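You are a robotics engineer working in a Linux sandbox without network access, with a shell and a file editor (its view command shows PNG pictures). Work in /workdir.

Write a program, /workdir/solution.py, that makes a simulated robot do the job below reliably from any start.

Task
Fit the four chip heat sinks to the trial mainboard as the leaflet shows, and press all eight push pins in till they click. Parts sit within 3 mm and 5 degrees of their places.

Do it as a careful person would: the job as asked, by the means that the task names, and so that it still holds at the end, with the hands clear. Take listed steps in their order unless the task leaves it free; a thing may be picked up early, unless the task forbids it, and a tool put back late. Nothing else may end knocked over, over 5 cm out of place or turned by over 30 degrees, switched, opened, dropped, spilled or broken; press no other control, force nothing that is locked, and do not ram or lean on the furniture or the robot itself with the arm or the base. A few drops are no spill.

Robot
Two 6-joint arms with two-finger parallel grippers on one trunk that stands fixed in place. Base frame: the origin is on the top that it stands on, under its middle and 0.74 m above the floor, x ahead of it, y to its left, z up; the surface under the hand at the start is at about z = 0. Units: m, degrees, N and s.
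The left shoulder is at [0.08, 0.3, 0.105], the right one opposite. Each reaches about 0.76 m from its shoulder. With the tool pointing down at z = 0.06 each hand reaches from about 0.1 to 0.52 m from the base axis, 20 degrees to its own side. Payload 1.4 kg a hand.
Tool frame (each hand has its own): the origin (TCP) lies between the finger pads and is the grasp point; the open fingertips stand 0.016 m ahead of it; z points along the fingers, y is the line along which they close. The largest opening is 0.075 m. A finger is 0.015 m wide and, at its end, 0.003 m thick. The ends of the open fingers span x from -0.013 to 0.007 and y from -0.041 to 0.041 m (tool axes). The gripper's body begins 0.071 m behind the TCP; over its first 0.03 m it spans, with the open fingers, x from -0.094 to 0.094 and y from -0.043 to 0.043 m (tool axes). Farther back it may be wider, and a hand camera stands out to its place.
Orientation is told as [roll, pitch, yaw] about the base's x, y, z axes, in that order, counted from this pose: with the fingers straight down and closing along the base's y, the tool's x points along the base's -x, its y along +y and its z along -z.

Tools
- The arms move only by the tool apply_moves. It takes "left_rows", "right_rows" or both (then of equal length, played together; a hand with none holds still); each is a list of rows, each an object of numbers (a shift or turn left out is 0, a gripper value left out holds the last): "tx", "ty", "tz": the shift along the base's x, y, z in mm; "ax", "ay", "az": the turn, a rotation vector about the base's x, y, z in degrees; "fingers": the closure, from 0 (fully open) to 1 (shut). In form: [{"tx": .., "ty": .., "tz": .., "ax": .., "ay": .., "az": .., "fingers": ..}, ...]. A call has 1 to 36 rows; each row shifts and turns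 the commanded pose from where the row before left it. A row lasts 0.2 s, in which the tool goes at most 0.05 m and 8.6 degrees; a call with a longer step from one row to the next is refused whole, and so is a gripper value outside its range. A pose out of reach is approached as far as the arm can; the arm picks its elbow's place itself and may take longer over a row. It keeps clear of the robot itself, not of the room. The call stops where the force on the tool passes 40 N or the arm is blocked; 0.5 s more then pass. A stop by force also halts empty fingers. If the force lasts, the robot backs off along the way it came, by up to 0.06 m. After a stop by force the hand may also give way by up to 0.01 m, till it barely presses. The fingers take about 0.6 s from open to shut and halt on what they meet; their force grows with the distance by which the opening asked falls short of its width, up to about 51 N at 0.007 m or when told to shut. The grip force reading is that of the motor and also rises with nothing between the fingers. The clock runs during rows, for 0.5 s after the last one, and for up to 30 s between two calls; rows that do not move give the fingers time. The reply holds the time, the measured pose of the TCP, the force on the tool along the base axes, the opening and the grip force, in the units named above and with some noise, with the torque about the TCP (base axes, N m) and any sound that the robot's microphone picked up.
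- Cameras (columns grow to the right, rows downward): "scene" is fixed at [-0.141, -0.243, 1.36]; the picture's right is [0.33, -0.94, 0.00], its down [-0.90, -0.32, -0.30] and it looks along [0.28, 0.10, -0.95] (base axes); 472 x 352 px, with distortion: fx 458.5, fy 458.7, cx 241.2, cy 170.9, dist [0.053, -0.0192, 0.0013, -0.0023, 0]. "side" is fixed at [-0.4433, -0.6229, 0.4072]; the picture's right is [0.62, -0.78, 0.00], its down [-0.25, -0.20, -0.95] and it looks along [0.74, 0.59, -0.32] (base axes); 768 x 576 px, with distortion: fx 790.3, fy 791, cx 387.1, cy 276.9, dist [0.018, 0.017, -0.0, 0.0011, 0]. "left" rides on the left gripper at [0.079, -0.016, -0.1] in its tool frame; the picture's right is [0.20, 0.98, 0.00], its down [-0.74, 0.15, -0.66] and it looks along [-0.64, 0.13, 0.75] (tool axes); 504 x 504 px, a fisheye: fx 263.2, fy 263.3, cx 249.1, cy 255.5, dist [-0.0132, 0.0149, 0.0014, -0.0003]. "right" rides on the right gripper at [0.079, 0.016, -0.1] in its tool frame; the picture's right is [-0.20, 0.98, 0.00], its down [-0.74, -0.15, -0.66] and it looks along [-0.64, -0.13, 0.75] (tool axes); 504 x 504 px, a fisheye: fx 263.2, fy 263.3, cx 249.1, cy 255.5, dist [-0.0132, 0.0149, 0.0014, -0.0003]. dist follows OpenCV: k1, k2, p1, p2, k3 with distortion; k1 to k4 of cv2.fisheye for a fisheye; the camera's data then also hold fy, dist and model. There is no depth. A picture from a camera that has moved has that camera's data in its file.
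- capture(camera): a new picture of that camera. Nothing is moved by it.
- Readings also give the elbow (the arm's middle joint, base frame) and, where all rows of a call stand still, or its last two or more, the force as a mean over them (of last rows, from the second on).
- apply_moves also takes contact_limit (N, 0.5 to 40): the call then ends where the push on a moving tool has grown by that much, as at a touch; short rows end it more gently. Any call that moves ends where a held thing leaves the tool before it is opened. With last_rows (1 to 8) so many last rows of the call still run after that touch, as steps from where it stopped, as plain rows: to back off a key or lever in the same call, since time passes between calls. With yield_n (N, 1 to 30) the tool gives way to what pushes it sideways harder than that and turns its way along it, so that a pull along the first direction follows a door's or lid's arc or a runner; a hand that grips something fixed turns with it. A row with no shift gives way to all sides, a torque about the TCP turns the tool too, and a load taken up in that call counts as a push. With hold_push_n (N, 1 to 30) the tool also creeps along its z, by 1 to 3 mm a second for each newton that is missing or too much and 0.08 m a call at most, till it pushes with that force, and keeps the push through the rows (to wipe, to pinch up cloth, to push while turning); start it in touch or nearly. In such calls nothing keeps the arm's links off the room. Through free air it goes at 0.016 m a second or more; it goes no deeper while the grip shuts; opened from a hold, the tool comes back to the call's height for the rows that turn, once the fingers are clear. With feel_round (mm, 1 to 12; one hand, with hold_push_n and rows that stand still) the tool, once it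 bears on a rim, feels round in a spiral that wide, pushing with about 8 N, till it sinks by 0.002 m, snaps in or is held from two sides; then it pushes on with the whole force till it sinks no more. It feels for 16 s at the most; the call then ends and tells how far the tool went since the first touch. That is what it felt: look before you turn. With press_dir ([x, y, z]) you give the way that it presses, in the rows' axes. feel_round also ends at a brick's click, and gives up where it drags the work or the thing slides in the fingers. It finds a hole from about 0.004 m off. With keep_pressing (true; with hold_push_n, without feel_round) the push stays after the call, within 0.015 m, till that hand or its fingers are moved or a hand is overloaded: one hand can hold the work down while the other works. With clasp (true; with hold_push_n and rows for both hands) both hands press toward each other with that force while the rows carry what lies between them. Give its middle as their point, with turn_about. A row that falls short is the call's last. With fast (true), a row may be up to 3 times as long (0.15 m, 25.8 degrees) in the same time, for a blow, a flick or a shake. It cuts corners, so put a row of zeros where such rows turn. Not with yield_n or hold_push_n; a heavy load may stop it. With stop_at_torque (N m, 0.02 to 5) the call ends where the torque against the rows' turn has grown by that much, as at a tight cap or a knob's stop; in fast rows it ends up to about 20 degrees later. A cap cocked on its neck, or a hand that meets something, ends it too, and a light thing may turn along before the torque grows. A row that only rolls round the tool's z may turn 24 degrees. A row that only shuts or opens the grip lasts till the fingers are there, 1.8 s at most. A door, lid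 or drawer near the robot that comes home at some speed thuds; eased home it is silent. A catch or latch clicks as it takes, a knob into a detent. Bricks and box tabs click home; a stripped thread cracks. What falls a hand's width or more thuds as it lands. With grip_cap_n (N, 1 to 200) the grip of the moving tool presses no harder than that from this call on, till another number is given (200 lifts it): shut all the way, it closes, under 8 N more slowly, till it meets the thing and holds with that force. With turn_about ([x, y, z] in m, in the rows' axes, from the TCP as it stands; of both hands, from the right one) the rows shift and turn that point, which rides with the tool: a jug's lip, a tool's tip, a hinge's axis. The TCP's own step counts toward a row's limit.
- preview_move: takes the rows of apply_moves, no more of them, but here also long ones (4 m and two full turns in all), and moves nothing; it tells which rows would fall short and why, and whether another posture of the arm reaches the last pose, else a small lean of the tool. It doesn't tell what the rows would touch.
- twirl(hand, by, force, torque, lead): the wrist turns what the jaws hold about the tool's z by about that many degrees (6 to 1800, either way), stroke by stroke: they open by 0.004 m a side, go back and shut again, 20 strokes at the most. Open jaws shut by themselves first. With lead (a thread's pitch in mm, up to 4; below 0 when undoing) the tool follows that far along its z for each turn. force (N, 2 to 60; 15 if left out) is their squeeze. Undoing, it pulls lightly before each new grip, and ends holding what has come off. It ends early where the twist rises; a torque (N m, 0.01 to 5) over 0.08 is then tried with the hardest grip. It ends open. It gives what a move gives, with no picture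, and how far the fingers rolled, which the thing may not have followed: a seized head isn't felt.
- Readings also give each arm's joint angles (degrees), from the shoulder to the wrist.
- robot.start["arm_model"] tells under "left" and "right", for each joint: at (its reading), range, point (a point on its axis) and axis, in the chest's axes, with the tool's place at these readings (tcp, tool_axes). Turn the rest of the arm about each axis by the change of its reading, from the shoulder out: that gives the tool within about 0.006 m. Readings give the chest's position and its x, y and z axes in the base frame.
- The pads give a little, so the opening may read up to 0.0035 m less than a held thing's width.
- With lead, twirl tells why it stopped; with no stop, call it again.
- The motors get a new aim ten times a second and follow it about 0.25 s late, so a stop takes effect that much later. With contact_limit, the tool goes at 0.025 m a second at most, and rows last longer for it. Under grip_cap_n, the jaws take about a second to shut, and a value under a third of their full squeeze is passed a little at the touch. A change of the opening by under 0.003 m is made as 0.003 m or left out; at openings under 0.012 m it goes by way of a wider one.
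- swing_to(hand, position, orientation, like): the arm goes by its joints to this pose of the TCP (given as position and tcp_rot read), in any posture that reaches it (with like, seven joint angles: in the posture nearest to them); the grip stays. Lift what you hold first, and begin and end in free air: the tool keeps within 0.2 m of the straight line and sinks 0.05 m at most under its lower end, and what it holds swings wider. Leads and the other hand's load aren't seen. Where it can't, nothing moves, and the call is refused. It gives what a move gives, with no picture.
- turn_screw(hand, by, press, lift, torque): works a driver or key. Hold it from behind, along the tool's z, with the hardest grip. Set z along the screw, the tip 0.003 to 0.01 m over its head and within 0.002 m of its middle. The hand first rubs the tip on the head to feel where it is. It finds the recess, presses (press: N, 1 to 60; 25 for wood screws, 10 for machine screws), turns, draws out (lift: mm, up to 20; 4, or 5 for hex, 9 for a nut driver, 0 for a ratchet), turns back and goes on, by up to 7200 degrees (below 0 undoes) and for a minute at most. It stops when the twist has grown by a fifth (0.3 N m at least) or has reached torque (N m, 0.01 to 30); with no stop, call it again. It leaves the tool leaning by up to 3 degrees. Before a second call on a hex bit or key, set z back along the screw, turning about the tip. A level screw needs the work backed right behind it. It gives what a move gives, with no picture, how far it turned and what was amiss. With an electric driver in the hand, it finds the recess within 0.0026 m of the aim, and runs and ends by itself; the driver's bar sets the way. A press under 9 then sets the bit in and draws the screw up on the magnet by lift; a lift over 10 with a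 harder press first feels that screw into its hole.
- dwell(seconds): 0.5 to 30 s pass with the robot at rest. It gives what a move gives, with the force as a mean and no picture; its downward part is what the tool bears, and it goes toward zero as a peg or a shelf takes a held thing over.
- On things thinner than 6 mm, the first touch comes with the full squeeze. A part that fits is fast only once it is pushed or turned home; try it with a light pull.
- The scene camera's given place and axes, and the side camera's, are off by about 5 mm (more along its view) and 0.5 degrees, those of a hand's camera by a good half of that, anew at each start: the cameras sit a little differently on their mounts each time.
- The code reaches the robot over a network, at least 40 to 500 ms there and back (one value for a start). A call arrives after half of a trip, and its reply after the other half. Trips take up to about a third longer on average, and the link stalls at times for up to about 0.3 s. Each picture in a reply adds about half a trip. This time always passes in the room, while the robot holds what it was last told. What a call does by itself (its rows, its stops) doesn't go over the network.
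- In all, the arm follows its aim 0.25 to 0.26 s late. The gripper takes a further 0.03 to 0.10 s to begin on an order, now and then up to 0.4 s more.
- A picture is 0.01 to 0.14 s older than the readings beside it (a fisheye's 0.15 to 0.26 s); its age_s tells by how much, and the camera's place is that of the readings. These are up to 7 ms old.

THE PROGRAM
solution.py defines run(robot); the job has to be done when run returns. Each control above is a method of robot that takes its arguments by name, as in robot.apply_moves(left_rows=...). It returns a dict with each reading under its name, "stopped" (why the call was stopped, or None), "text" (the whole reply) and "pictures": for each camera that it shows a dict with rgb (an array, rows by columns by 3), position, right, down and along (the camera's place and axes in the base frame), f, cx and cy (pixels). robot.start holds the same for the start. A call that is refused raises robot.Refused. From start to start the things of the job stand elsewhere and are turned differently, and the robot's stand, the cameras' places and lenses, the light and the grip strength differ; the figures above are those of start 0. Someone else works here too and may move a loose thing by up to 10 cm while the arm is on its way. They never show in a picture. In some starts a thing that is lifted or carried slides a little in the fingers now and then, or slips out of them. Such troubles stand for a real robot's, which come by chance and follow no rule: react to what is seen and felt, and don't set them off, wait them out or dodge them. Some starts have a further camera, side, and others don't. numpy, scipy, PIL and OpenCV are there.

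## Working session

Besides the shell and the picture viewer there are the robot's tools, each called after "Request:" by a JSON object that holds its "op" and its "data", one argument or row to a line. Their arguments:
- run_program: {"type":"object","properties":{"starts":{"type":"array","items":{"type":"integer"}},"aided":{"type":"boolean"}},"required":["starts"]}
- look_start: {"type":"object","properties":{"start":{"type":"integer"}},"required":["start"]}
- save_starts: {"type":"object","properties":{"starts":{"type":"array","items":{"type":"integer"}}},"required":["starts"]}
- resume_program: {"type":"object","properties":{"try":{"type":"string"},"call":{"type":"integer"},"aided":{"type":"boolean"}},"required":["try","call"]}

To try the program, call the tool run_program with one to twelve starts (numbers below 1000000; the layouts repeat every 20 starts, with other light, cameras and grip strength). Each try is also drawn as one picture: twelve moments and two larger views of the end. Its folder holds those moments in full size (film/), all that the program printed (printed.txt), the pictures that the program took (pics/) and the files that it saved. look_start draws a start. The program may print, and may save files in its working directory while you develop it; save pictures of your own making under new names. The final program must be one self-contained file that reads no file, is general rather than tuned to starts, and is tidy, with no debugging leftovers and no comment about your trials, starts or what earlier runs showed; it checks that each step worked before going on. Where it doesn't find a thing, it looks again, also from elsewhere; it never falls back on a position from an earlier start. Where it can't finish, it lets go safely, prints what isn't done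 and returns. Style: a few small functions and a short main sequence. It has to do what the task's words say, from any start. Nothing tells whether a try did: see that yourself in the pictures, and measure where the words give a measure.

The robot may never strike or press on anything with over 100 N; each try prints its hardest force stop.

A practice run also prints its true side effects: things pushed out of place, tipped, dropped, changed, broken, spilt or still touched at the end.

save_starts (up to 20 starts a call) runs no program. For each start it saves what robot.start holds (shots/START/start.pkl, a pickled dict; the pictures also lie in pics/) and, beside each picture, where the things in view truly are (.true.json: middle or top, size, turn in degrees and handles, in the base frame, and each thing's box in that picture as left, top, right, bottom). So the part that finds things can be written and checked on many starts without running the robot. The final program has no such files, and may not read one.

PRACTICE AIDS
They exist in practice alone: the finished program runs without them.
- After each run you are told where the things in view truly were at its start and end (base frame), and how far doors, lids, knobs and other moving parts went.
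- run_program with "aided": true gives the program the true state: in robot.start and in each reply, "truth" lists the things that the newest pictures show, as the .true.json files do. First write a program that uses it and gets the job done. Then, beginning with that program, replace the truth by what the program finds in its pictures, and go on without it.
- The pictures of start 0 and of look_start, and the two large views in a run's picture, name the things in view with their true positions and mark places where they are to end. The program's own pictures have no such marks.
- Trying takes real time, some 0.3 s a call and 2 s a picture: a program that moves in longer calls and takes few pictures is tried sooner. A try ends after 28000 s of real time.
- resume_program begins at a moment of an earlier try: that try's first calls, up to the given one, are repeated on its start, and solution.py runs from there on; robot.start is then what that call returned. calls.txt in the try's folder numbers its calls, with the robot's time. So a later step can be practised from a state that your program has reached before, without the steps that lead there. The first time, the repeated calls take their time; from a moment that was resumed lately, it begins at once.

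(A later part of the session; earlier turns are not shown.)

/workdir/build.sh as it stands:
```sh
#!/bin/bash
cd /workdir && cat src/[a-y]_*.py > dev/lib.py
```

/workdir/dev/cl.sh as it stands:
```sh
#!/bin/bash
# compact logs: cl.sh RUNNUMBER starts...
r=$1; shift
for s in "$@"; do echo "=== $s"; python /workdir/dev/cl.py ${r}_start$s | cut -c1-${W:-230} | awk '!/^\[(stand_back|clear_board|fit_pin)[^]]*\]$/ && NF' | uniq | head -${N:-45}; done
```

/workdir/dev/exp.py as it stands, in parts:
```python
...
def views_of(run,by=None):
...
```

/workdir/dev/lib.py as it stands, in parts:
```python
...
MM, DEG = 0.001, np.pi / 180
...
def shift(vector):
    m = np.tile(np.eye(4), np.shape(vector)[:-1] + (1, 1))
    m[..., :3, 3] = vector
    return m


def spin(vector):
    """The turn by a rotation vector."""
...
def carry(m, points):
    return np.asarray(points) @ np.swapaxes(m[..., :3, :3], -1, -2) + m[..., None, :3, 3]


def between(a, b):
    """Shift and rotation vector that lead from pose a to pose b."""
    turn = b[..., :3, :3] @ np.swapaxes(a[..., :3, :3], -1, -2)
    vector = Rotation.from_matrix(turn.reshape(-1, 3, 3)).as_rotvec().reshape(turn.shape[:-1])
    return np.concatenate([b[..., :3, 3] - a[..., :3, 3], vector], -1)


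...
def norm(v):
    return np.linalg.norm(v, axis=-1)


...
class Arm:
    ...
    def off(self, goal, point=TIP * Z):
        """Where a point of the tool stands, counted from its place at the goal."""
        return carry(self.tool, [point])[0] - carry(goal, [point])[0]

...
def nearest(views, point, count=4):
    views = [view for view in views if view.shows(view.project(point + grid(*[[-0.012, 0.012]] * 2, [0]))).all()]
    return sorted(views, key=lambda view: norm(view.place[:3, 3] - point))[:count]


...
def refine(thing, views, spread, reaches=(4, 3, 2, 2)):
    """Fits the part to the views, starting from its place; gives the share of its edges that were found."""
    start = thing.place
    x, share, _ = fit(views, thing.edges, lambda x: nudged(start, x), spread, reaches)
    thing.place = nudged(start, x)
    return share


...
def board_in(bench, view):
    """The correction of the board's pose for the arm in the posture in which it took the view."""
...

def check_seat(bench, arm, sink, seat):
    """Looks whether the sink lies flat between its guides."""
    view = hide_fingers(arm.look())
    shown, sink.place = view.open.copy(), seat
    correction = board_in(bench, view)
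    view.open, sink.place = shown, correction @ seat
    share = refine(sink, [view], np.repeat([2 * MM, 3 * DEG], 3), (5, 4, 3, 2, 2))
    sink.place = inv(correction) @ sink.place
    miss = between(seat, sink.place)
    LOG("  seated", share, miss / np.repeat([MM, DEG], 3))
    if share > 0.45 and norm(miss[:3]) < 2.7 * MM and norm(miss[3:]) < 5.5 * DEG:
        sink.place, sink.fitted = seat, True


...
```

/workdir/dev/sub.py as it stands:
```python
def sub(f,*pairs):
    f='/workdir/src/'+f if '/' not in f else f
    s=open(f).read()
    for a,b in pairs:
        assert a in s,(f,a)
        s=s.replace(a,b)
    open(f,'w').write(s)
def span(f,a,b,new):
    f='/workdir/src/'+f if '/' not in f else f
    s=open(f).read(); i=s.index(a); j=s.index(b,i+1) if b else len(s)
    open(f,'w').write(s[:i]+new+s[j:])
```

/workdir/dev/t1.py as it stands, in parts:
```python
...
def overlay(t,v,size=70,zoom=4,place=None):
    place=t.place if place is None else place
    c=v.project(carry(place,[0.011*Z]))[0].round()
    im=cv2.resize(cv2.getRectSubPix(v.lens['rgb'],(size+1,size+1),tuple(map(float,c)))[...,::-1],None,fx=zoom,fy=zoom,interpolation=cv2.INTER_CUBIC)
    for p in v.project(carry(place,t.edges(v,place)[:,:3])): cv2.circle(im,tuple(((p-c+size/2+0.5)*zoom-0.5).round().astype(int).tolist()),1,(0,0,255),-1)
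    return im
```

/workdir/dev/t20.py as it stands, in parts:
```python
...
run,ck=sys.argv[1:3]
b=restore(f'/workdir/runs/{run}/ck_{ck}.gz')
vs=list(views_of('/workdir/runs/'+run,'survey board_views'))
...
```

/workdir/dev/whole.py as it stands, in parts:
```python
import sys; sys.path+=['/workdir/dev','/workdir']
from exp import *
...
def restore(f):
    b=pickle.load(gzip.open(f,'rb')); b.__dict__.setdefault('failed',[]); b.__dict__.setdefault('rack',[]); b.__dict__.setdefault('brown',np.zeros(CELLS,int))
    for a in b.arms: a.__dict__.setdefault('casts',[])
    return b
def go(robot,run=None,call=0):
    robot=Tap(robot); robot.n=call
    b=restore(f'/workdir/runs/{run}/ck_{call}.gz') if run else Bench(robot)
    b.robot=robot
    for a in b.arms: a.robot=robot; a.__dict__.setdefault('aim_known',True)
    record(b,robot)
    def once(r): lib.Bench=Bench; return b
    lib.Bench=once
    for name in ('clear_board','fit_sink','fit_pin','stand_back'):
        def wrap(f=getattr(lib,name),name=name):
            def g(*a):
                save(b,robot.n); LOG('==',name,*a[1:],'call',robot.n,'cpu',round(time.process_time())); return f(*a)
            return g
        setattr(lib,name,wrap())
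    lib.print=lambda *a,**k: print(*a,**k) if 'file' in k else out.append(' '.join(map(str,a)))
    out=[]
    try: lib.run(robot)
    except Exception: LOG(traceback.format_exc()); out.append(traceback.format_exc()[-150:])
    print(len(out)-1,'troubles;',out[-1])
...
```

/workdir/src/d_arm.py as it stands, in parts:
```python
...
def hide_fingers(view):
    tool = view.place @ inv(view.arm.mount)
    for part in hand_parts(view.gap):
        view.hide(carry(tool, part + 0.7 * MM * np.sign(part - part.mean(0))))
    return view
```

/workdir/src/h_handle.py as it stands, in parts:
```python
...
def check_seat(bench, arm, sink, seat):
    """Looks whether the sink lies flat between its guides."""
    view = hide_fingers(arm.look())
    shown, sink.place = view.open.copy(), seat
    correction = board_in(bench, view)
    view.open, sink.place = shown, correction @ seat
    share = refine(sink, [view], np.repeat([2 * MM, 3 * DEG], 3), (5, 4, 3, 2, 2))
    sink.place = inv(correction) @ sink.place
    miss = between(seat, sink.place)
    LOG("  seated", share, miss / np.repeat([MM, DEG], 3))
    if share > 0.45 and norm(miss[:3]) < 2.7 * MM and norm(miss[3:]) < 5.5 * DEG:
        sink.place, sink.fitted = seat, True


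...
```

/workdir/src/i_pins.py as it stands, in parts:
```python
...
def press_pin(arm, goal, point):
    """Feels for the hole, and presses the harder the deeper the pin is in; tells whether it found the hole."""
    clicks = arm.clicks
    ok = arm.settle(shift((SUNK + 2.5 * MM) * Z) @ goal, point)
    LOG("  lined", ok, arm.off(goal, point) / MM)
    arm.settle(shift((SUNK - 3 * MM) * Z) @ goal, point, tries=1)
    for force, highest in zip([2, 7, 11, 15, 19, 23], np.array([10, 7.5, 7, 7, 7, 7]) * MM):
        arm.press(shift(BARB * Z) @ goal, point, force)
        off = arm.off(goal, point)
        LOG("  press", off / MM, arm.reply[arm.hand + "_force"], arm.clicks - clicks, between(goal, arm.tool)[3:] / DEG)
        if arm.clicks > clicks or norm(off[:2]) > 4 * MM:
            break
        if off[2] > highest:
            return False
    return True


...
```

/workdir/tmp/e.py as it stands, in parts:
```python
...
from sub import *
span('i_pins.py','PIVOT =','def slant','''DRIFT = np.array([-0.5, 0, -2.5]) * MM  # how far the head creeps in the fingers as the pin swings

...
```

```bash
cd /workdir; N=60 dev/cl.sh 055 46 47 48 49
```

```text
=== 46
 rms0.55/10 rms0.59/20 rack0.49 Fpin:0.94 Fpin:0.91 Fpin:0.88 Fpin:0.87 Fpin:0.84 Fpin:0.82 Fpin:0.77 Fblack:0.57 Fgold:0.74 Fblue:0.43 Fsilver:0.55
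search ['pin'] None Fpin:0.75
[clear_board 217]bbbbbbbbbbbbbbbbbbbbbbbbbbb
 pick black l #18 m2.0 @124,441,-0 s0.82/0.80 h49:-1.3,20.6 seat m2.1 ih0.81(-0.3,-1.0,0°) |L-1.1 ok0.72(0.4,-0.0,-0.0,0°)
 pick gold l #84 m3.2 @354,578,-1 s0.92/0.82 h39:-0.5,19.9 seat m3.3 ih0.88(0.6,0.2,1°) |L-0.7 ok0.78(0.2,-0.0,0.8,0°)
 pick blue l #36 m2.7 @278,464,-2 s0.84/0.57 h35:2.6,20.1 seat m3.0 ih0.91(-0.3,0.1,-1°) |L0.1 ok0.59(0.5,-0.3,0.4,5°)
 pick silver l #78 m3.7 @185,231,0 s0.86/0.52 h33:-0.2,19.3 seat m3.7 ih0.79(-0.9,0.2,-1°) |L-1.5 ok0.84(-0.1,-0.2,0.9,0°)
 pick pin l #354 m1.8 @242,40,7 s0.85/0.79 h9:-2.5,10.2 sw85 ih1.00 P31°(-1.7,8.6)
  ins m1.6 @31,96 e122 |11.2 |5.8 4.1 -0.4*
 pick pin l #312 m2.7 @186,14,6 s0.96/0.83 h8:-2.6,10.9 sw70 ih1.00 P24°(-0.9,10.8)
  ins m2.6 @49,20 e111 |10.8 |6.4 4.1 -0.2*
 pick pin l #354 m2.7 @241,170,6 s1.00/0.88 h9:-2.1,10.8 sw85 ih1.00 P30°(-1.5,9.4)
  ins m2.6 @-44,95 e135 |12.4 |6.8 4.9/12N 0.9/13N*
 pick pin l #102 m3.6 @108,-26,5 s1.00/0.87 h9:-2.2,11.1 SET m2.7 @205,-35
 pick pin l #354 m2.7 @205,-36,5 s1.00/0.64 h9:-2.1,11.3 sw85 ih1.00 P26°(-1.1,9.5)
  ins m2.6 @-40,33 e131 |8.1 4.9 3.5/13N -0.8/15N*
 pick pin r #396 m3.1 @449,-89,6 s1.00/0.83 h8:-2.8,12.5 SET m2.7 @205,35
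 pick pin l #312 m2.7 @204,34,6 s1.00/0.59 h8:-2.3,11.5 sw70 ih1.00 P25°(-0.7,11.1)
  ins m3.7 @46,-27 e97 |5.8 4.3 3.1/14N -0.8/16N*
 pick pin l #390 m1.6 @352,71,9 s0.97/0.77 d-0.6,0.2,2.0 h9:-1.2,12.8 sw100 ih0.94 P22°(1.7,12.2)
  ins m3.3 @38,-93 e101 |4.9 3.7 -1.0*
 pick pin l #188 m2.9 @553,80,7 s0.82/0.78 h8:-1.7,11.5 SET m3.3 @205,-35
 pick pin l #354 m3.3 @204,-35,8 s0.88/0.43 moved-4,-0 h8:-2.2,8.5 sw85 ih1.00 P29°(-0.5,8.5)
  ins m3.3 @-40,-12 e128 |6.5 5.0/12N 3.5/15N 0.1/17N*
TROUBLE the pin part cannot be taken where it lies
search ['pin'] [0.38 0.01 0.01]
search ['pin'] None
TROUBLE no more pins are in sight
search ['pin'] [0.38 0.01 0.01] Fpin:0.69
TROUBLE the pin part cannot be taken where it lies
search ['pin'] [0.34 0.3 0.02]
search ['pin'] None Fpin:0.72
 pick pin l #549 m-2.8 @381,7,7 s0.75/0.55 d0.8,-0.7,3.1 h30:3.0,15.7 SET m3.3 @205,35
cut short
TROUBLE the left arm was stopped on its way
search ['pin'] [ 0.29 -0.03 0.1 ] A4 Fpin:0.93
 pick pin r #354 m3.3 @270,-43,7 s1.00/0.78 h8:-1.0,10.8 sw85 ih1.00 P28°(1.6,10.3)
  ins m3.6 @-40,-96 e60 |5.3 2.9 1.5/12N -0.3/16N~5 -4.8/20N*
=== 47
 rms0.75/10 rms0.74/20 rack0.45 Fpin:0.91 Fpin:0.90 Fpin:0.90 Fpin:0.88 Fpin:0.86 Fpin:0.83 Fpin:0.76 Fpin:0.72 Fblack:0.69 Fgold:0.69 Fblue:0.59 Fsilver:0.52
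 pick pin r #350 m2.9 @330,-50,7 s1.00/0.88 h8:-2.4,12.9 SET m3.6 @205,-105 d-0.1,-0.1,2.0
 pick pin l #539 m-0.1 @402,84,13 s1.00/0.93 h30:0.4,12.3 SET m3.5 @135,35
 pick black l #84 m3.5 @373,297,-0 s0.85/0.66 d-0.9,0.1,-1.7 h49:1.4,19.1 seat m3.3 ih0.68(0.2,-0.4,-0°) |L-1.0 ok0.66(-0.2,-0.6,-1.1,0°)
 pick gold l #192 m3.2 @273,452,0 s0.90/0.76 d-0.4,-0.1,-2.0 h39:0.2,19.0 seat m3.1 ih0.73(0.3,0.1,-0°) |L-2.0 ok0.88(-0.2,-0.1,0.6,0°)bbbbbbbbbbb
 pick blue l #174 m3.4 @170,263,0 s0.78/0.79 d0.0,-0.0,-1.7 h35:-2.0,19.3 SET m2.7 @380,315
 pick blue l #144 m2.7 @379,315,0 s0.79/0.62 h35:1.1,21.1 seat m2.6 ih0.88(-0.2,-0.5,-0°) |L-0.8 ok0.62(1.0,-0.2,0.0,5°)
 pick silver l #78 m3.7 @292,319,1 s0.77/0.54 d-0.8,-0.0,-2.4 h33:0.2,18.0 seat m3.3 ih0.67(0.1,-1.6,0°) |L0.2 ok0.64(-0.3,0.0,1.5,1°)
 pick pin l #354 m1.8 @181,157,6 s1.00/0.92 h9:-2.1,10.9 sw85 ih1.00 P29°(0.3,10.7)
  ins m2.6 @49,20 e113 |6.0 3.8 2.2/14N -2.0/15N*
 pick pin l #354 m2.7 @205,-105,7 s0.94/0.60 h8:-1.8,10.9 sw85 ih1.00 P30°(-0.8,10.0)
  ins m2.6 @31,96 e129 |8.4 4.6 3.4/13N 1.4/18N ih1.00(0.0,-0.2,3°) P33°(-0.8,9.8)
  ins m2.6 @31,96 e132 |5.8 4.5/12N 3.0/14N -0.2/17N ih1.00(-0.0,-0.0,3°) P36°(-0.8,9.8)
  ins m2.6 @31,96 e135 |11.2 |5.7 4.0 2.1/13N -2.8/14N*
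 pick pin r #354 m2.7 @107,-136,6 s1.00/0.78 h9:-1.9,11.6 sw85 ih1.00 P30°(-1.6,9.7)
  ins m2.6 @-40,33 e81 |5.7 3.8 1.8/13N -2.5/17N*
 pick pin r #312 m2.7 @363,-275,7 s0.97/0.86 h9:-2.6,10.7 sw70 ih1.00 P33°(-2.0,10.6)
  ins m3.3 @46,-27 e64 |5.3 3.2/12N -1.5*
 pick pin r #396 m2.7 @136,-72,6 s0.91/0.68 d-0.5,0.0,1.8 h8:-1.3,12.7 sw100 ih1.00 P25°(0.3,11.1)
  ins m2.6 @-44,95 e43 |8.1~5 3.6 2.7/13N 0.6/17N -1.1/19N ih1.00(-0.0,0.3,3°) P28°(0.3,11.4)
  ins m2.6 @-44,95 e49 board!0.34 |5.1~5 3.7 1.7/14N -3.5/15N~5*
 pick pin r #396 m2.7 @393,-133,6 s0.97/0.83 h9:-2.5,11.6 sw100 ih1.00 P32°(-0.2,11.3)
  ins m3.3 @38,-93 e76 |7.5 3.6~4 2.3/12N -2.0/15N*
 pick pin l #396 m3.3 @135,35,6 s0.91/0.63 h9:-2.2,11.0 sw100 ih1.00 P30°(-0.3,10.6)
  ins m3.3 @-40,-96 e113 |5.2 3.0 -1.6*
[fit_pin 750]bbbbbbb
 pick pin r #96 m3.1 @139,-241,6 s1.00/0.64 h9:-1.7,12.1 SET m3.3 @170,-105 d-0.5,-0.2,1.5
 pick pin l #354 m3.3 @169,-105,7 s1.00/0.70 h9:-2.9,9.6 sw85 ih1.00 P30°(-1.7,9.2)
  ins m3.7 @-40,-12 e125 |8.0 4.5 3.4/14N -0.7/17N*
=== 48
 rms0.51/10 rms0.62/20 rack0.64 Fpin:0.93 Fpin:0.91 Fpin:0.90 Fpin:0.90 Fpin:0.89 Fpin:0.88 Fpin:0.86 Fpin:0.82 Fblack:0.58 Fgold:0.71 Fblue:0.61 Fsilver:0.51
 pick pin l #488 m1.3 @377,56,17 s1.00/0.94 h30:-3.5,12.9 SET m3.6 @205,35
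 pick black l #30 m3.2 @162,219,-1 s0.76/0.93 h50:0.0,20.3 seat m3.7 ih0.84(0.2,-0.6,0°) |L-1.3 ok0.70(0.0,0.3,-0.1,0°)
 pick gold l #42 m2.5 @480,313,1 s0.81/0.77 h39:3.1,21.6 seat m3.1 ih0.91(-0.3,-0.5,-0°) |(-0.8,1.4)L-1.1 ok0.77(0.0,0.1,0.7,3°)
 pick blue l #144 m2.7 @396,144,-1 s0.91/0.52 h35:2.7,20.5 seat m3.3 ih0.79(-0.0,-0.2,-1°) |L-0.9 ok0.57(1.0,-0.2,0.2,5°)
 pick blue l #144 m2.7 @319,17,13 s0.62/0.67 h35:1.2,20.8 seat m2.6 ih0.83(-0.0,-0.0,-0°) |L-1.1 ok0.64(0.7,0.0,0.3,6°)
 pick blue l #144 m2.7 @318,17,13 s0.57/0.67 h35:1.8,20.5 seat m3.1 ih0.80(0.4,-0.5,-1°) |L-0.2 ok0.57(0.7,-0.1,0.4,7°)
 pick blue l #144 m2.7 @318,17,14 s0.60/0.51 h35:1.8,20.9 seat m3.3 ih0.83(-0.2,-0.1,0°) |L3.0 ih0.89(0.0,0.1,0°) |L-0.6 ok0.57(0.9,0.0,0.2,7°)
TROUBLE the blue sink is not on its chip
 pick blue l #144 m2.7 @319,17,13 s0.57/0.32 h35:2.8,20.5 seat m3.3 ih0.88(-0.1,-0.4,-0°) |L-1.1 ok0.59(1.1,0.1,-0.0,6°)
 pick blue l #144 m2.7 @319,17,13 s0.60/0.60 h35:2.9,20.9 seat m3.3 ih0.83(0.4,-0.8,-1°) |L-0.5 ok0.52(1.4,0.2,-0.1,7°)
 pick blue l #144 m2.7 @319,17,13 s0.56/0.51 h35:3.1,20.4 seat m3.3 ih0.86(0.2,-0.4,-1°) |L-0.5 ok0.54(1.4,-0.3,0.1,6°)
 pick blue l #144 m2.7 @319,17,13 s0.54/0.55 h35:1.9,20.7 seat m3.2 ih0.88(0.9,-0.8,0°) |L-0.7 ok0.69(0.4,-0.3,0.5,2°)
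 pick silver l #192 m3.5 @342,245,0 s0.87/0.60 d0.8,0.0,-1.8 h33:1.3,18.8 seat m3.6 ih0.72(0.3,-0.4,1°) |L-0.8 ok0.80(-0.4,0.0,1.2,1°)
 pick pin r #354 m2.7 @201,-86,5 s1.00/0.91 h9:-3.3,11.0 sw85 ih0.94 P22°(-3.3,9.1)
  ins m2.6 @31,96 e59 |4.7~4 1.8~4 0.7/12N -4.2/16N*
 pick pin r #354 m1.8 @228,-206,5 s0.97/0.84 h9:-2.7,11.2 sw85 ih1.00 P28°(-1.3,10.3)
  ins m2.5 @49,20 e90 |5.8 3.2 1.6/14N -2.4/15N*
 pick pin r #354 m2.7 @205,36,6 s0.91/0.40 h9:-2.6,10.0 sw85 ih1.00 P29°(-0.8,9.7)
  ins m2.6 @-40,33 e103 |11.1 |6.0 4.5 -0.7/13N*
 pick pin r #354 m2.7 @484,-212,5 s1.00/0.90 h9:-2.5,11.0 sw85 ih1.00 P22°(-0.4,10.4)
  ins m2.6 @-44,95 e84 |5.8 4.7 -0.7/13N*
[fit_pin 697] A4
 pick pin r #144 m3.6 @445,-363,7 s0.97/0.80 h9:-2.3,11.1 SET m3.3 @205,-35
 pick pin r #312 m3.3 @205,-36,7 s0.94/0.58 h9:-2.1,10.1 sw70 ih1.00 P33°(-1.3,9.3)
  ins m3.0 @46,-27 e102 |10.8 |5.4 4.2 2.6/12N -2.1/17N*
 pick pin r #146 m3.1 @465,-242,5 s0.00/0.05 moved-1,5
TROUBLE the pin part is no longer where it was
search ['pin'] [ 0.47 -0.24 0.01] Fpin:0.88
 pick pin r #60 m3.0 @168,-380,6 s0.97/0.94 h9:-2.7,12.5 SET m2.7 @205,-35
 pick pin r #312 m2.7 @205,-34,5 s0.97/0.56 h9:-2.7,11.9 sw70 ih1.00 P26°(-1.1,11.8)
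  ins m3.7 @38,-93 e97 |7.5 4.3 2.6/13N -2.0/16N*
 pick pin r #190 m2.4 @499,-76,6 s0.79/0.75 h9:-1.9,13.7 SET m3.3 @205,-35
 pick pin l #354 m3.3 @205,-35,7 s1.00/0.46 h9:-0.9,11.3 sw85 ih1.00 P31°(-0.1,10.3)
  ins m3.3 @-40,-12 e96 |11.4 |6.7 3.7 2.5/12N -2.5/16N*
[fit_pin 964] A4
 pick pin r #548 m-0.1 @380,-289,6 s0.46/0.34
TROUBLE the pin part is no longer where it was
search ['pin'] [ 0.38 -0.29 0.01]
search ['pin'] None
TROUBLE no more pins are in sight
search ['pin'] [ 0.38 -0.29 0.01]
search ['pin'] None Fpin:0.68
TROUBLE the pin part cannot be taken where it lies
search ['pin'] [ 0.38 -0.29 0.01]
search ['pin'] None A4
TROUBLE no more pins are in sight
search ['pin'] [ 0.38 -0.29 0.01]
search ['pin'] None Fpin:0.57
 pick pin r #548 m-1.1 @381,-290,5 s0.46/0.39
TROUBLE the pin part is no longer where it was
=== 49
 rms0.90/10 rms0.86/20 rack0.49 Fpin:0.88 Fpin:0.88 Fpin:0.87 Fpin:0.86 Fpin:0.85 Fpin:0.83 Fpin:0.78 Fpin:0.78 Fblack:0.71 Fgold:0.70 Fblue:0.53 Fsilver:0.44
 pick pin r #306 m3.3 @267,-150,7 s0.88/0.89 d-0.2,-0.3,1.9 h8:-2.2,11.9 SET m3.6 @205,-35
 pick pin r #102 m3.2 @437,-150,6 s0.94/0.89 h8:-1.3,12.2 SET m3.6 @205,35
 pick black l #198 m3.4 @443,181,-0 s0.84/0.66 h49:0.8,20.9 seat m3.3 ih0.80(-2.1,-2.9,-3°) |L3.5 ih0.75(1.2,2.8,-0°) |L0.8 ok0.74(-0.2,-0.2,-0.5,1°)
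 pick gold l #192 m3.0 @213,336,2 s0.93/0.81 d-1.2,-0.6,-2.3 h39:-0.7,18.9 seat m2.8 ih0.76(-1.3,-0.5,-1°) |L-3.0 ok0.86(0.1,-0.3,0.2,0°)
 pick blue l #36 m2.7 @569,364,-1 s0.87/0.56 h35:1.7,20.5 seat m3.1 ih0.81(0.5,-0.4,2°) |L-0.8 ok0.64(0.8,-0.3,0.3,8°)
 pick blue l #36 m2.7 @323,66,14 s0.63/0.53 h35:1.2,20.8 seat m2.6 ih0.87(0.2,-0.7,-1°) |L-0.6 ok0.60(0.9,0.1,0.2,7°)
 pick blue l #36 m2.7 @323,66,13 s0.62/0.60 h35:1.0,20.3 seat m2.6 ih0.89(0.8,-0.1,-0°) |L-0.9 ok0.64(1.3,-0.1,-0.3,5°)
 pick silver l #192 m3.5 @320,219,0 s0.75/0.54 d-0.9,-0.2,-1.6 h33:-0.3,18.5 seat m3.7 ih0.63(0.9,-0.6,2°) |L2.7 ih0.71(-0.1,0.1,-0°) |L-1.5 ok0.71(-0.2,0.4,1.5,1°)
 pick pin l #354 m2.7 @204,-35,6 s1.00/0.62 h9:-2.2,10.6 sw85 ih1.00 P30°(-0.2,10.1)
  ins m2.6 @31,96 e110 |5.1 3.8 2.0/12N 1.0/16N ih1.00(-0.3,-1.1,2°) P32°(-0.5,9.0)
  ins m2.4 @31,96 e113 |5.7 4.2 2.8/13N ih1.00(-0.2,-0.2,4°) P36°(-0.7,8.8)
  ins m2.6 @31,96 e105 |5.4 3.9/12N 2.2/13N -2.3/16N*
 pick pin l #354 m1.8 @205,36,5 s0.85/0.39 h8:-1.8,11.4 sw85 ih1.00 P26°(1.2,11.8)
  ins m2.6 @49,20 e82 |5.5 3.0 1.0/13N -3.9/16N*
[fit_pin 518]b
 pick pin r #312 m2.7 @227,-272,9 s0.91/0.94 h8:-0.3,9.8 sw70 ih1.00 P31°(0.8,9.8)
  ins m2.6 @-44,95 e64 |9.0 5.1 0.2/13N*
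 pick pin r #312 m2.7 @198,-329,6 s1.00/0.84
TROUBLE the right arm cannot go straight there
search ['pin'] [ 0.2 -0.33 0.01] Fpin:0.93
 pick pin r #396 m2.6 @486,-79,6 s0.97/0.74 h8:-2.0,12.2 sw100 ih0.94 P31°(-0.8,11.3)
  ins m2.7 @-40,33 e94 |6.6 4.0 -0.4/13N*
 pick pin r #396 m1.9 @313,-148,6 s1.00/0.82 d-0.2,-0.4,1.9 h8:-1.6,13.0 sw100 ih1.00 P31°(-0.3,11.5)
  ins m3.3 @46,-27 e83 |5.4 4.6 3.2/12N -1.5/17N*
 pick pin r #442 m2.3 @457,-219,6 s1.00/0.70 h8:-2.4,13.8 SET m2.7 @205,-35 A5
 pick pin r #354 m2.7 @205,-36,7 s0.94/0.40 h9:-1.8,10.6 sw85 ih1.00 P29°(-0.6,9.7)
  ins m3.0 @38,-93 e92 |5.7 4.6 3.0/15N -0.9/16N*
 pick pin r #270 m1.7 @198,-329,7 s0.94/0.74 h8:-2.2,11.5 sw55 ih1.00 P27°(-1.0,11.7)
  ins m3.5 @-40,-12 e79 |8.1 4.9 3.5/13N -0.8/17N*
 pick pin r #442 m1.9 @267,-405,5 s1.00/0.71 h8:-2.0,14.9 SET m3.3 @205,-35
 pick pin r #354 m3.3 @205,-36,6 s0.97/0.28 h9:-1.5,10.8 sw85 ih1.00 P24°(-0.1,9.9)
  ins m3.3 @-40,-96 e98 |9.7 8.8/14N |9.8 8.9/13N |7.0 4.0 2.3/13N -1.9/16N*
```

```bash
cd /workdir && cat > dev/t26.py <<'E'
import sys; sys.path+=['/workdir/dev','/workdir']
from whole import *; from t1 import *
lib.LOG=lambda *a: None
ims=[]
for run in sys.argv[2:]:
  for v in views_of('/workdir/runs/'+run,'check_seat'):
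    r=v.r; s=r['things'][-1]
    if s.kind not in sys.argv[1] or len(ims)>=6: continue
    b=R(); b.board=r['board']; b.bodies=lambda:[p for t in r['things'] for p in carry(t.place,t.parts)]
    v=hide_fingers(v); a=v.arm; a.look=lambda:v
    seats=b.board@s.seat@spin(np.outer([0,np.pi],Z)); seat=min(seats,key=lambda m:norm(between(m,s.place)))
    shown=v.open.copy(); s.place=seat; c=board_in(b,v); v.open=shown; s.place=c@seat
    i0=overlay(s,v,130,3)
    sh=refine(s,[v],np.repeat([2*MM,3*DEG],3),(5,4,3,2,2)); print(run,r['n'],round(sh,2),between(c@seat,s.place)/np.repeat([MM,DEG],3))
    ims.append(np.hstack([i0,overlay(s,v,130,3)]))
ims+=[0*ims[0]]*(-len(ims)%2)
cv2.imwrite('o.png',np.vstack([np.hstack(ims[k:k+2]) for k in range(0,len(ims),2)]))
E
python dev/t26.py blue 055_start49 055_start47 055_start48
```

```text
055_start49 303 0.64 [ 0.76 -0.29  0.35  0.04  7.76  0.9 ]
055_start49 334 0.59 [0.83 0.12 0.26 1.13 7.16 2.12]
055_start49 359 0.64 [ 1.24 -0.06 -0.21  0.9   5.4   0.93]
055_start47 320 0.56 [ 0.94 -0.17  0.13  0.23  4.85  0.89]
055_start48 271 0.59 [ 0.9  -0.2   0.29  0.77  5.2   1.88]
055_start48 296 0.66 [0.72 0.02 0.27 1.17 5.59 1.29]
```

View /workdir/o.png

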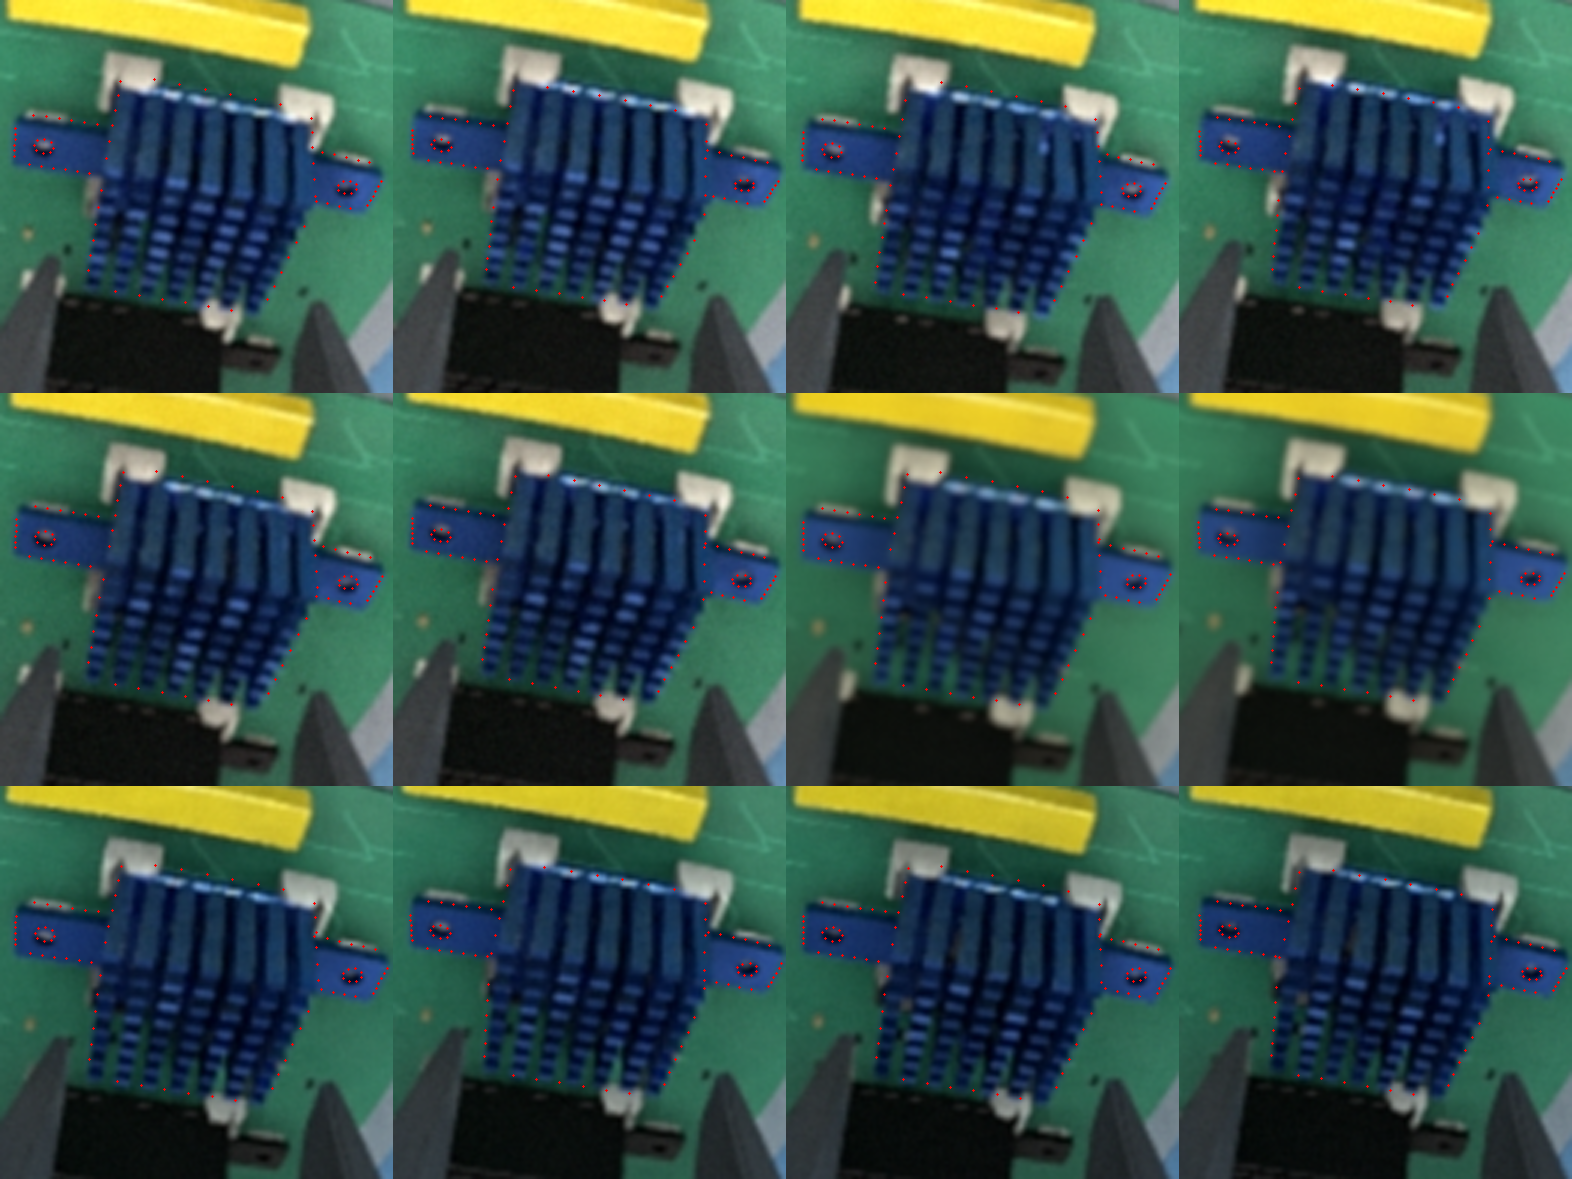

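```bash
cd /workdir && cat > dev/t26.py <<'E'
import sys; sys.path+=['/workdir/dev','/workdir']
from whole import *; from t1 import *
lib.LOG=lambda *a: None
res=[]
for run in sys.argv[1:]:
  for v in views_of('/workdir/runs/'+run,'check_seat'):
    r=v.r; s=r['things'][-1]
    b=R(); b.board=r['board']; b.bodies=lambda:[p for t in r['things'] for p in carry(t.place,t.parts)]
    v=hide_fingers(v)
    seats=b.board@s.seat@spin(np.outer([0,np.pi],Z)); seat=min(seats,key=lambda m:norm(between(m,s.place)))
    shown=v.open.copy(); s.place=seat; c=board_in(b,v); v.open=shown; o=[]
    # the second and third: as if the sink lay on a guide (the seat is moved instead)
    for d in (np.eye(4),inv(shift([0,0,4.4*MM])@spin(12*DEG*Y)@shift([2*MM,0,0])),inv(shift([0,0,4.4*MM])@spin(12*DEG*X)@shift([0,2*MM,0]))):
        s.place=c@seat@d; sh=refine(s,[v],np.r_[[2*MM]*3,0.3*DEG,0.3*DEG,3*DEG],(5,4,3,2,2)); m=between(c@seat@d,s.place); o+=[sh,norm(m[:3])/MM,norm(m[3:])/DEG]
    res.append((s.kind,o))
for k in SINKS:
    a=np.array([o for n,o in res if n==k]); print(k,len(a),'min',a.min(0),'max',a.max(0),'false ok',[int(((a[:,j]>0.45)&(a[:,j+1]<2.7)&(a[:,j+2]<4)).sum()) for j in (0,3,6)])
E
python dev/t26.py 055_start4{6,7,8,9} 052_start4{3,6} 047_start4{4,5}; grep -n -A22 "insert.*\[ *31\.\| *30\.9" runs/055_start49/log.txt | grep "insert\|press\|lined" | head -24 | cut -c1-150
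```

```text
black 8 min [0.63 0.28 0.07 0.34 2.66 0.5  0.35 1.75 0.34] max [0.76 1.34 0.63 0.52 8.14 3.89 0.5  2.96 3.43] false ok [8, 0, 5]
gold 8 min [0.72 0.34 0.06 0.42 2.9  0.18 0.3  2.02 0.45] max [0.85 0.69 0.53 0.71 6.94 3.22 0.65 7.17 7.76] false ok [8, 0, 2]
blue 17 min [0.59 0.56 0.06 0.33 2.93 0.31 0.31 2.22 0.09] max [0.74 1.08 0.92 0.6  5.43 2.35 0.62 8.88 5.64] false ok [17, 0, 1]
silver 8 min [0.65 0.42 0.06 0.36 3.71 0.18 0.32 1.86 0.78] max [0.85 1.06 0.42 0.62 5.48 2.54 0.56 4.   2.31] false ok [8, 0, 4]
136:insert 2.6 [31. 96.] [ 37.01   6.04 110.19  37.92 103.24  26.89]
139-  lined True [-0.18  0.19 14.51]
140-  press [ 0.05 -0.25  5.13] [-0.3, -0.7, 5.6] 0 [-0.04  0.06 -0.11]
141-  press [-1.41 -1.61  3.77] [1.7, -1.2, 9.7] 0 [-0.31  0.24 -0.18]
142-  press [-3.33 -1.29  2.02] [-0.8, -0.5, 12.4] 0 [-0.31  0.62 -0.29]
143-  press [-5.1  -1.79  1.04] [-0.7, -1.3, 15.8] 0 [-0.45  1.04 -0.57]
146:insert 2.386 [31. 96.] [ 37.82   4.72 112.62  35.07 105.    26.92]
148-  lined True [ 0.1  -0.11 13.02]
149-  press [-0.48 -0.02  5.66] [-2.3, 0.0, 5.5] 0 [0.28 0.32 0.05]
150-  press [-2.54 -1.39  4.19] [-0.9, -2.2, 10.6] 0 [-0.21  0.71 -0.42]
151-  press [-3.66 -1.62  2.81] [-0.3, 0.1, 13.3] 0 [-0.39  0.95 -0.27]
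154:insert 2.6 [31. 96.] [ 23.57  11.16 105.36  47.62  56.56 -61.1 ]
156-  lined True [-0.26  0.26 14.63]
157-  press [-1.1   0.58  5.44] [0.9, 0.8, 7.5] 0 [0.2  0.49 0.23]
158-  press [-1.97  0.68  3.91] [0.7, 1.3, 11.6] 0 [0.23 0.54 0.18]
159-  press [-3.    1.31  2.19] [-2.1, 1.6, 12.7] 0 [ 0.37  0.63 -0.16]
160-  press [-4.67  2.07 -2.26] [0.5, -0.3, 15.8] 1 [ 0.48  0.91 -0.11]
170-insert 2.6 [49. 20.] [ 36.37  26.46  81.74  56.48  68.41 -50.14]
172-  lined True [ 0.32 -0.14 13.35]
173-  press [-0.24 -0.    5.45] [2.1, -1.5, 5.8] 0 [ 0.28  0.24 -0.1 ]
174-  press [-1.    0.45  2.95] [1.1, -1.1, 8.7] 0 [0.31 0.4  0.22]
175-  press [-1.94  0.26  1.01] [1.7, -0.8, 13.4] 0 [0.4  0.5  0.12]
176-  press [-3.06  1.3  -3.85] [1.9, -1.8, 16.3] 1 [ 0.79  0.96 -0.01]
```

```bash
cd /workdir && python - <<'E'
import sys; sys.path.insert(0,'dev')
from sub import *
sub('h_handle.py',('np.repeat([2 * MM, 3 * DEG], 3), (5, 4, 3, 2, 2))','np.r_[[2 * MM] * 3, 0.3 * DEG, 0.3 * DEG, 3 * DEG], (5, 4, 3, 2, 2))'),
('share > 0.45 and norm(miss[:3]) < 2.7 * MM and norm(miss[3:]) < 5.5 * DEG','share > 0.48 and norm(miss[:3]) < 2.1 * MM and norm(miss[3:]) < 3 * DEG'))
sub('i_pins.py',('norm(off[:2]) > 4 * MM','norm(off[:2]) > (3 + 0.25 * force) * MM'))
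E
./build.sh; cat > dev/t27.py <<'E'
import sys; sys.path+=['/workdir/dev','/workdir']
from whole import *; from t1 import *
run,ck,a,z=sys.argv[1],sys.argv[2],int(sys.argv[3]),int(sys.argv[4]); p=np.array(list(map(float,sys.argv[5:8])))*MM
b=restore(f'/workdir/runs/{run}/ck_{ck}.gz'); t=min(b.things,key=lambda t:norm(t.place[:3,3]-p)); print(t.place[:3,3]/MM,t.place[:3,2],t.merit, np.vstack(b.rack).min(0)/MM,np.vstack(b.rack).max(0)/MM)
vs=[v for v in views_of('/workdir/runs/'+run) if a<=v.r['n']<=z]
ims=[]
for v in nearest(vs,p,12):
    im=overlay(t,v,90,4); cv2.putText(im,f"{v.r['n']} {v.r['by'][0]} {(v.place[:3,3]/MM).round()}",(5,20),0,0.5,(0,255,255),1); ims.append(im)
ims+=[0*ims[0]]*(-len(ims)%4)
cv2.imwrite('o.png',np.vstack([np.hstack(ims[k:k+4]) for k in range(0,len(ims),4)]))
E
python dev/t27.py 055_start48 964 700 1100 380 -289 6
```

```text
[ 380.31 -289.3     6.32] [-0.01  1.   -0.06] 0.8803652097249008 [ 307.68 -380.84    0.  ] [ 373.89 -234.75   18.  ]
```

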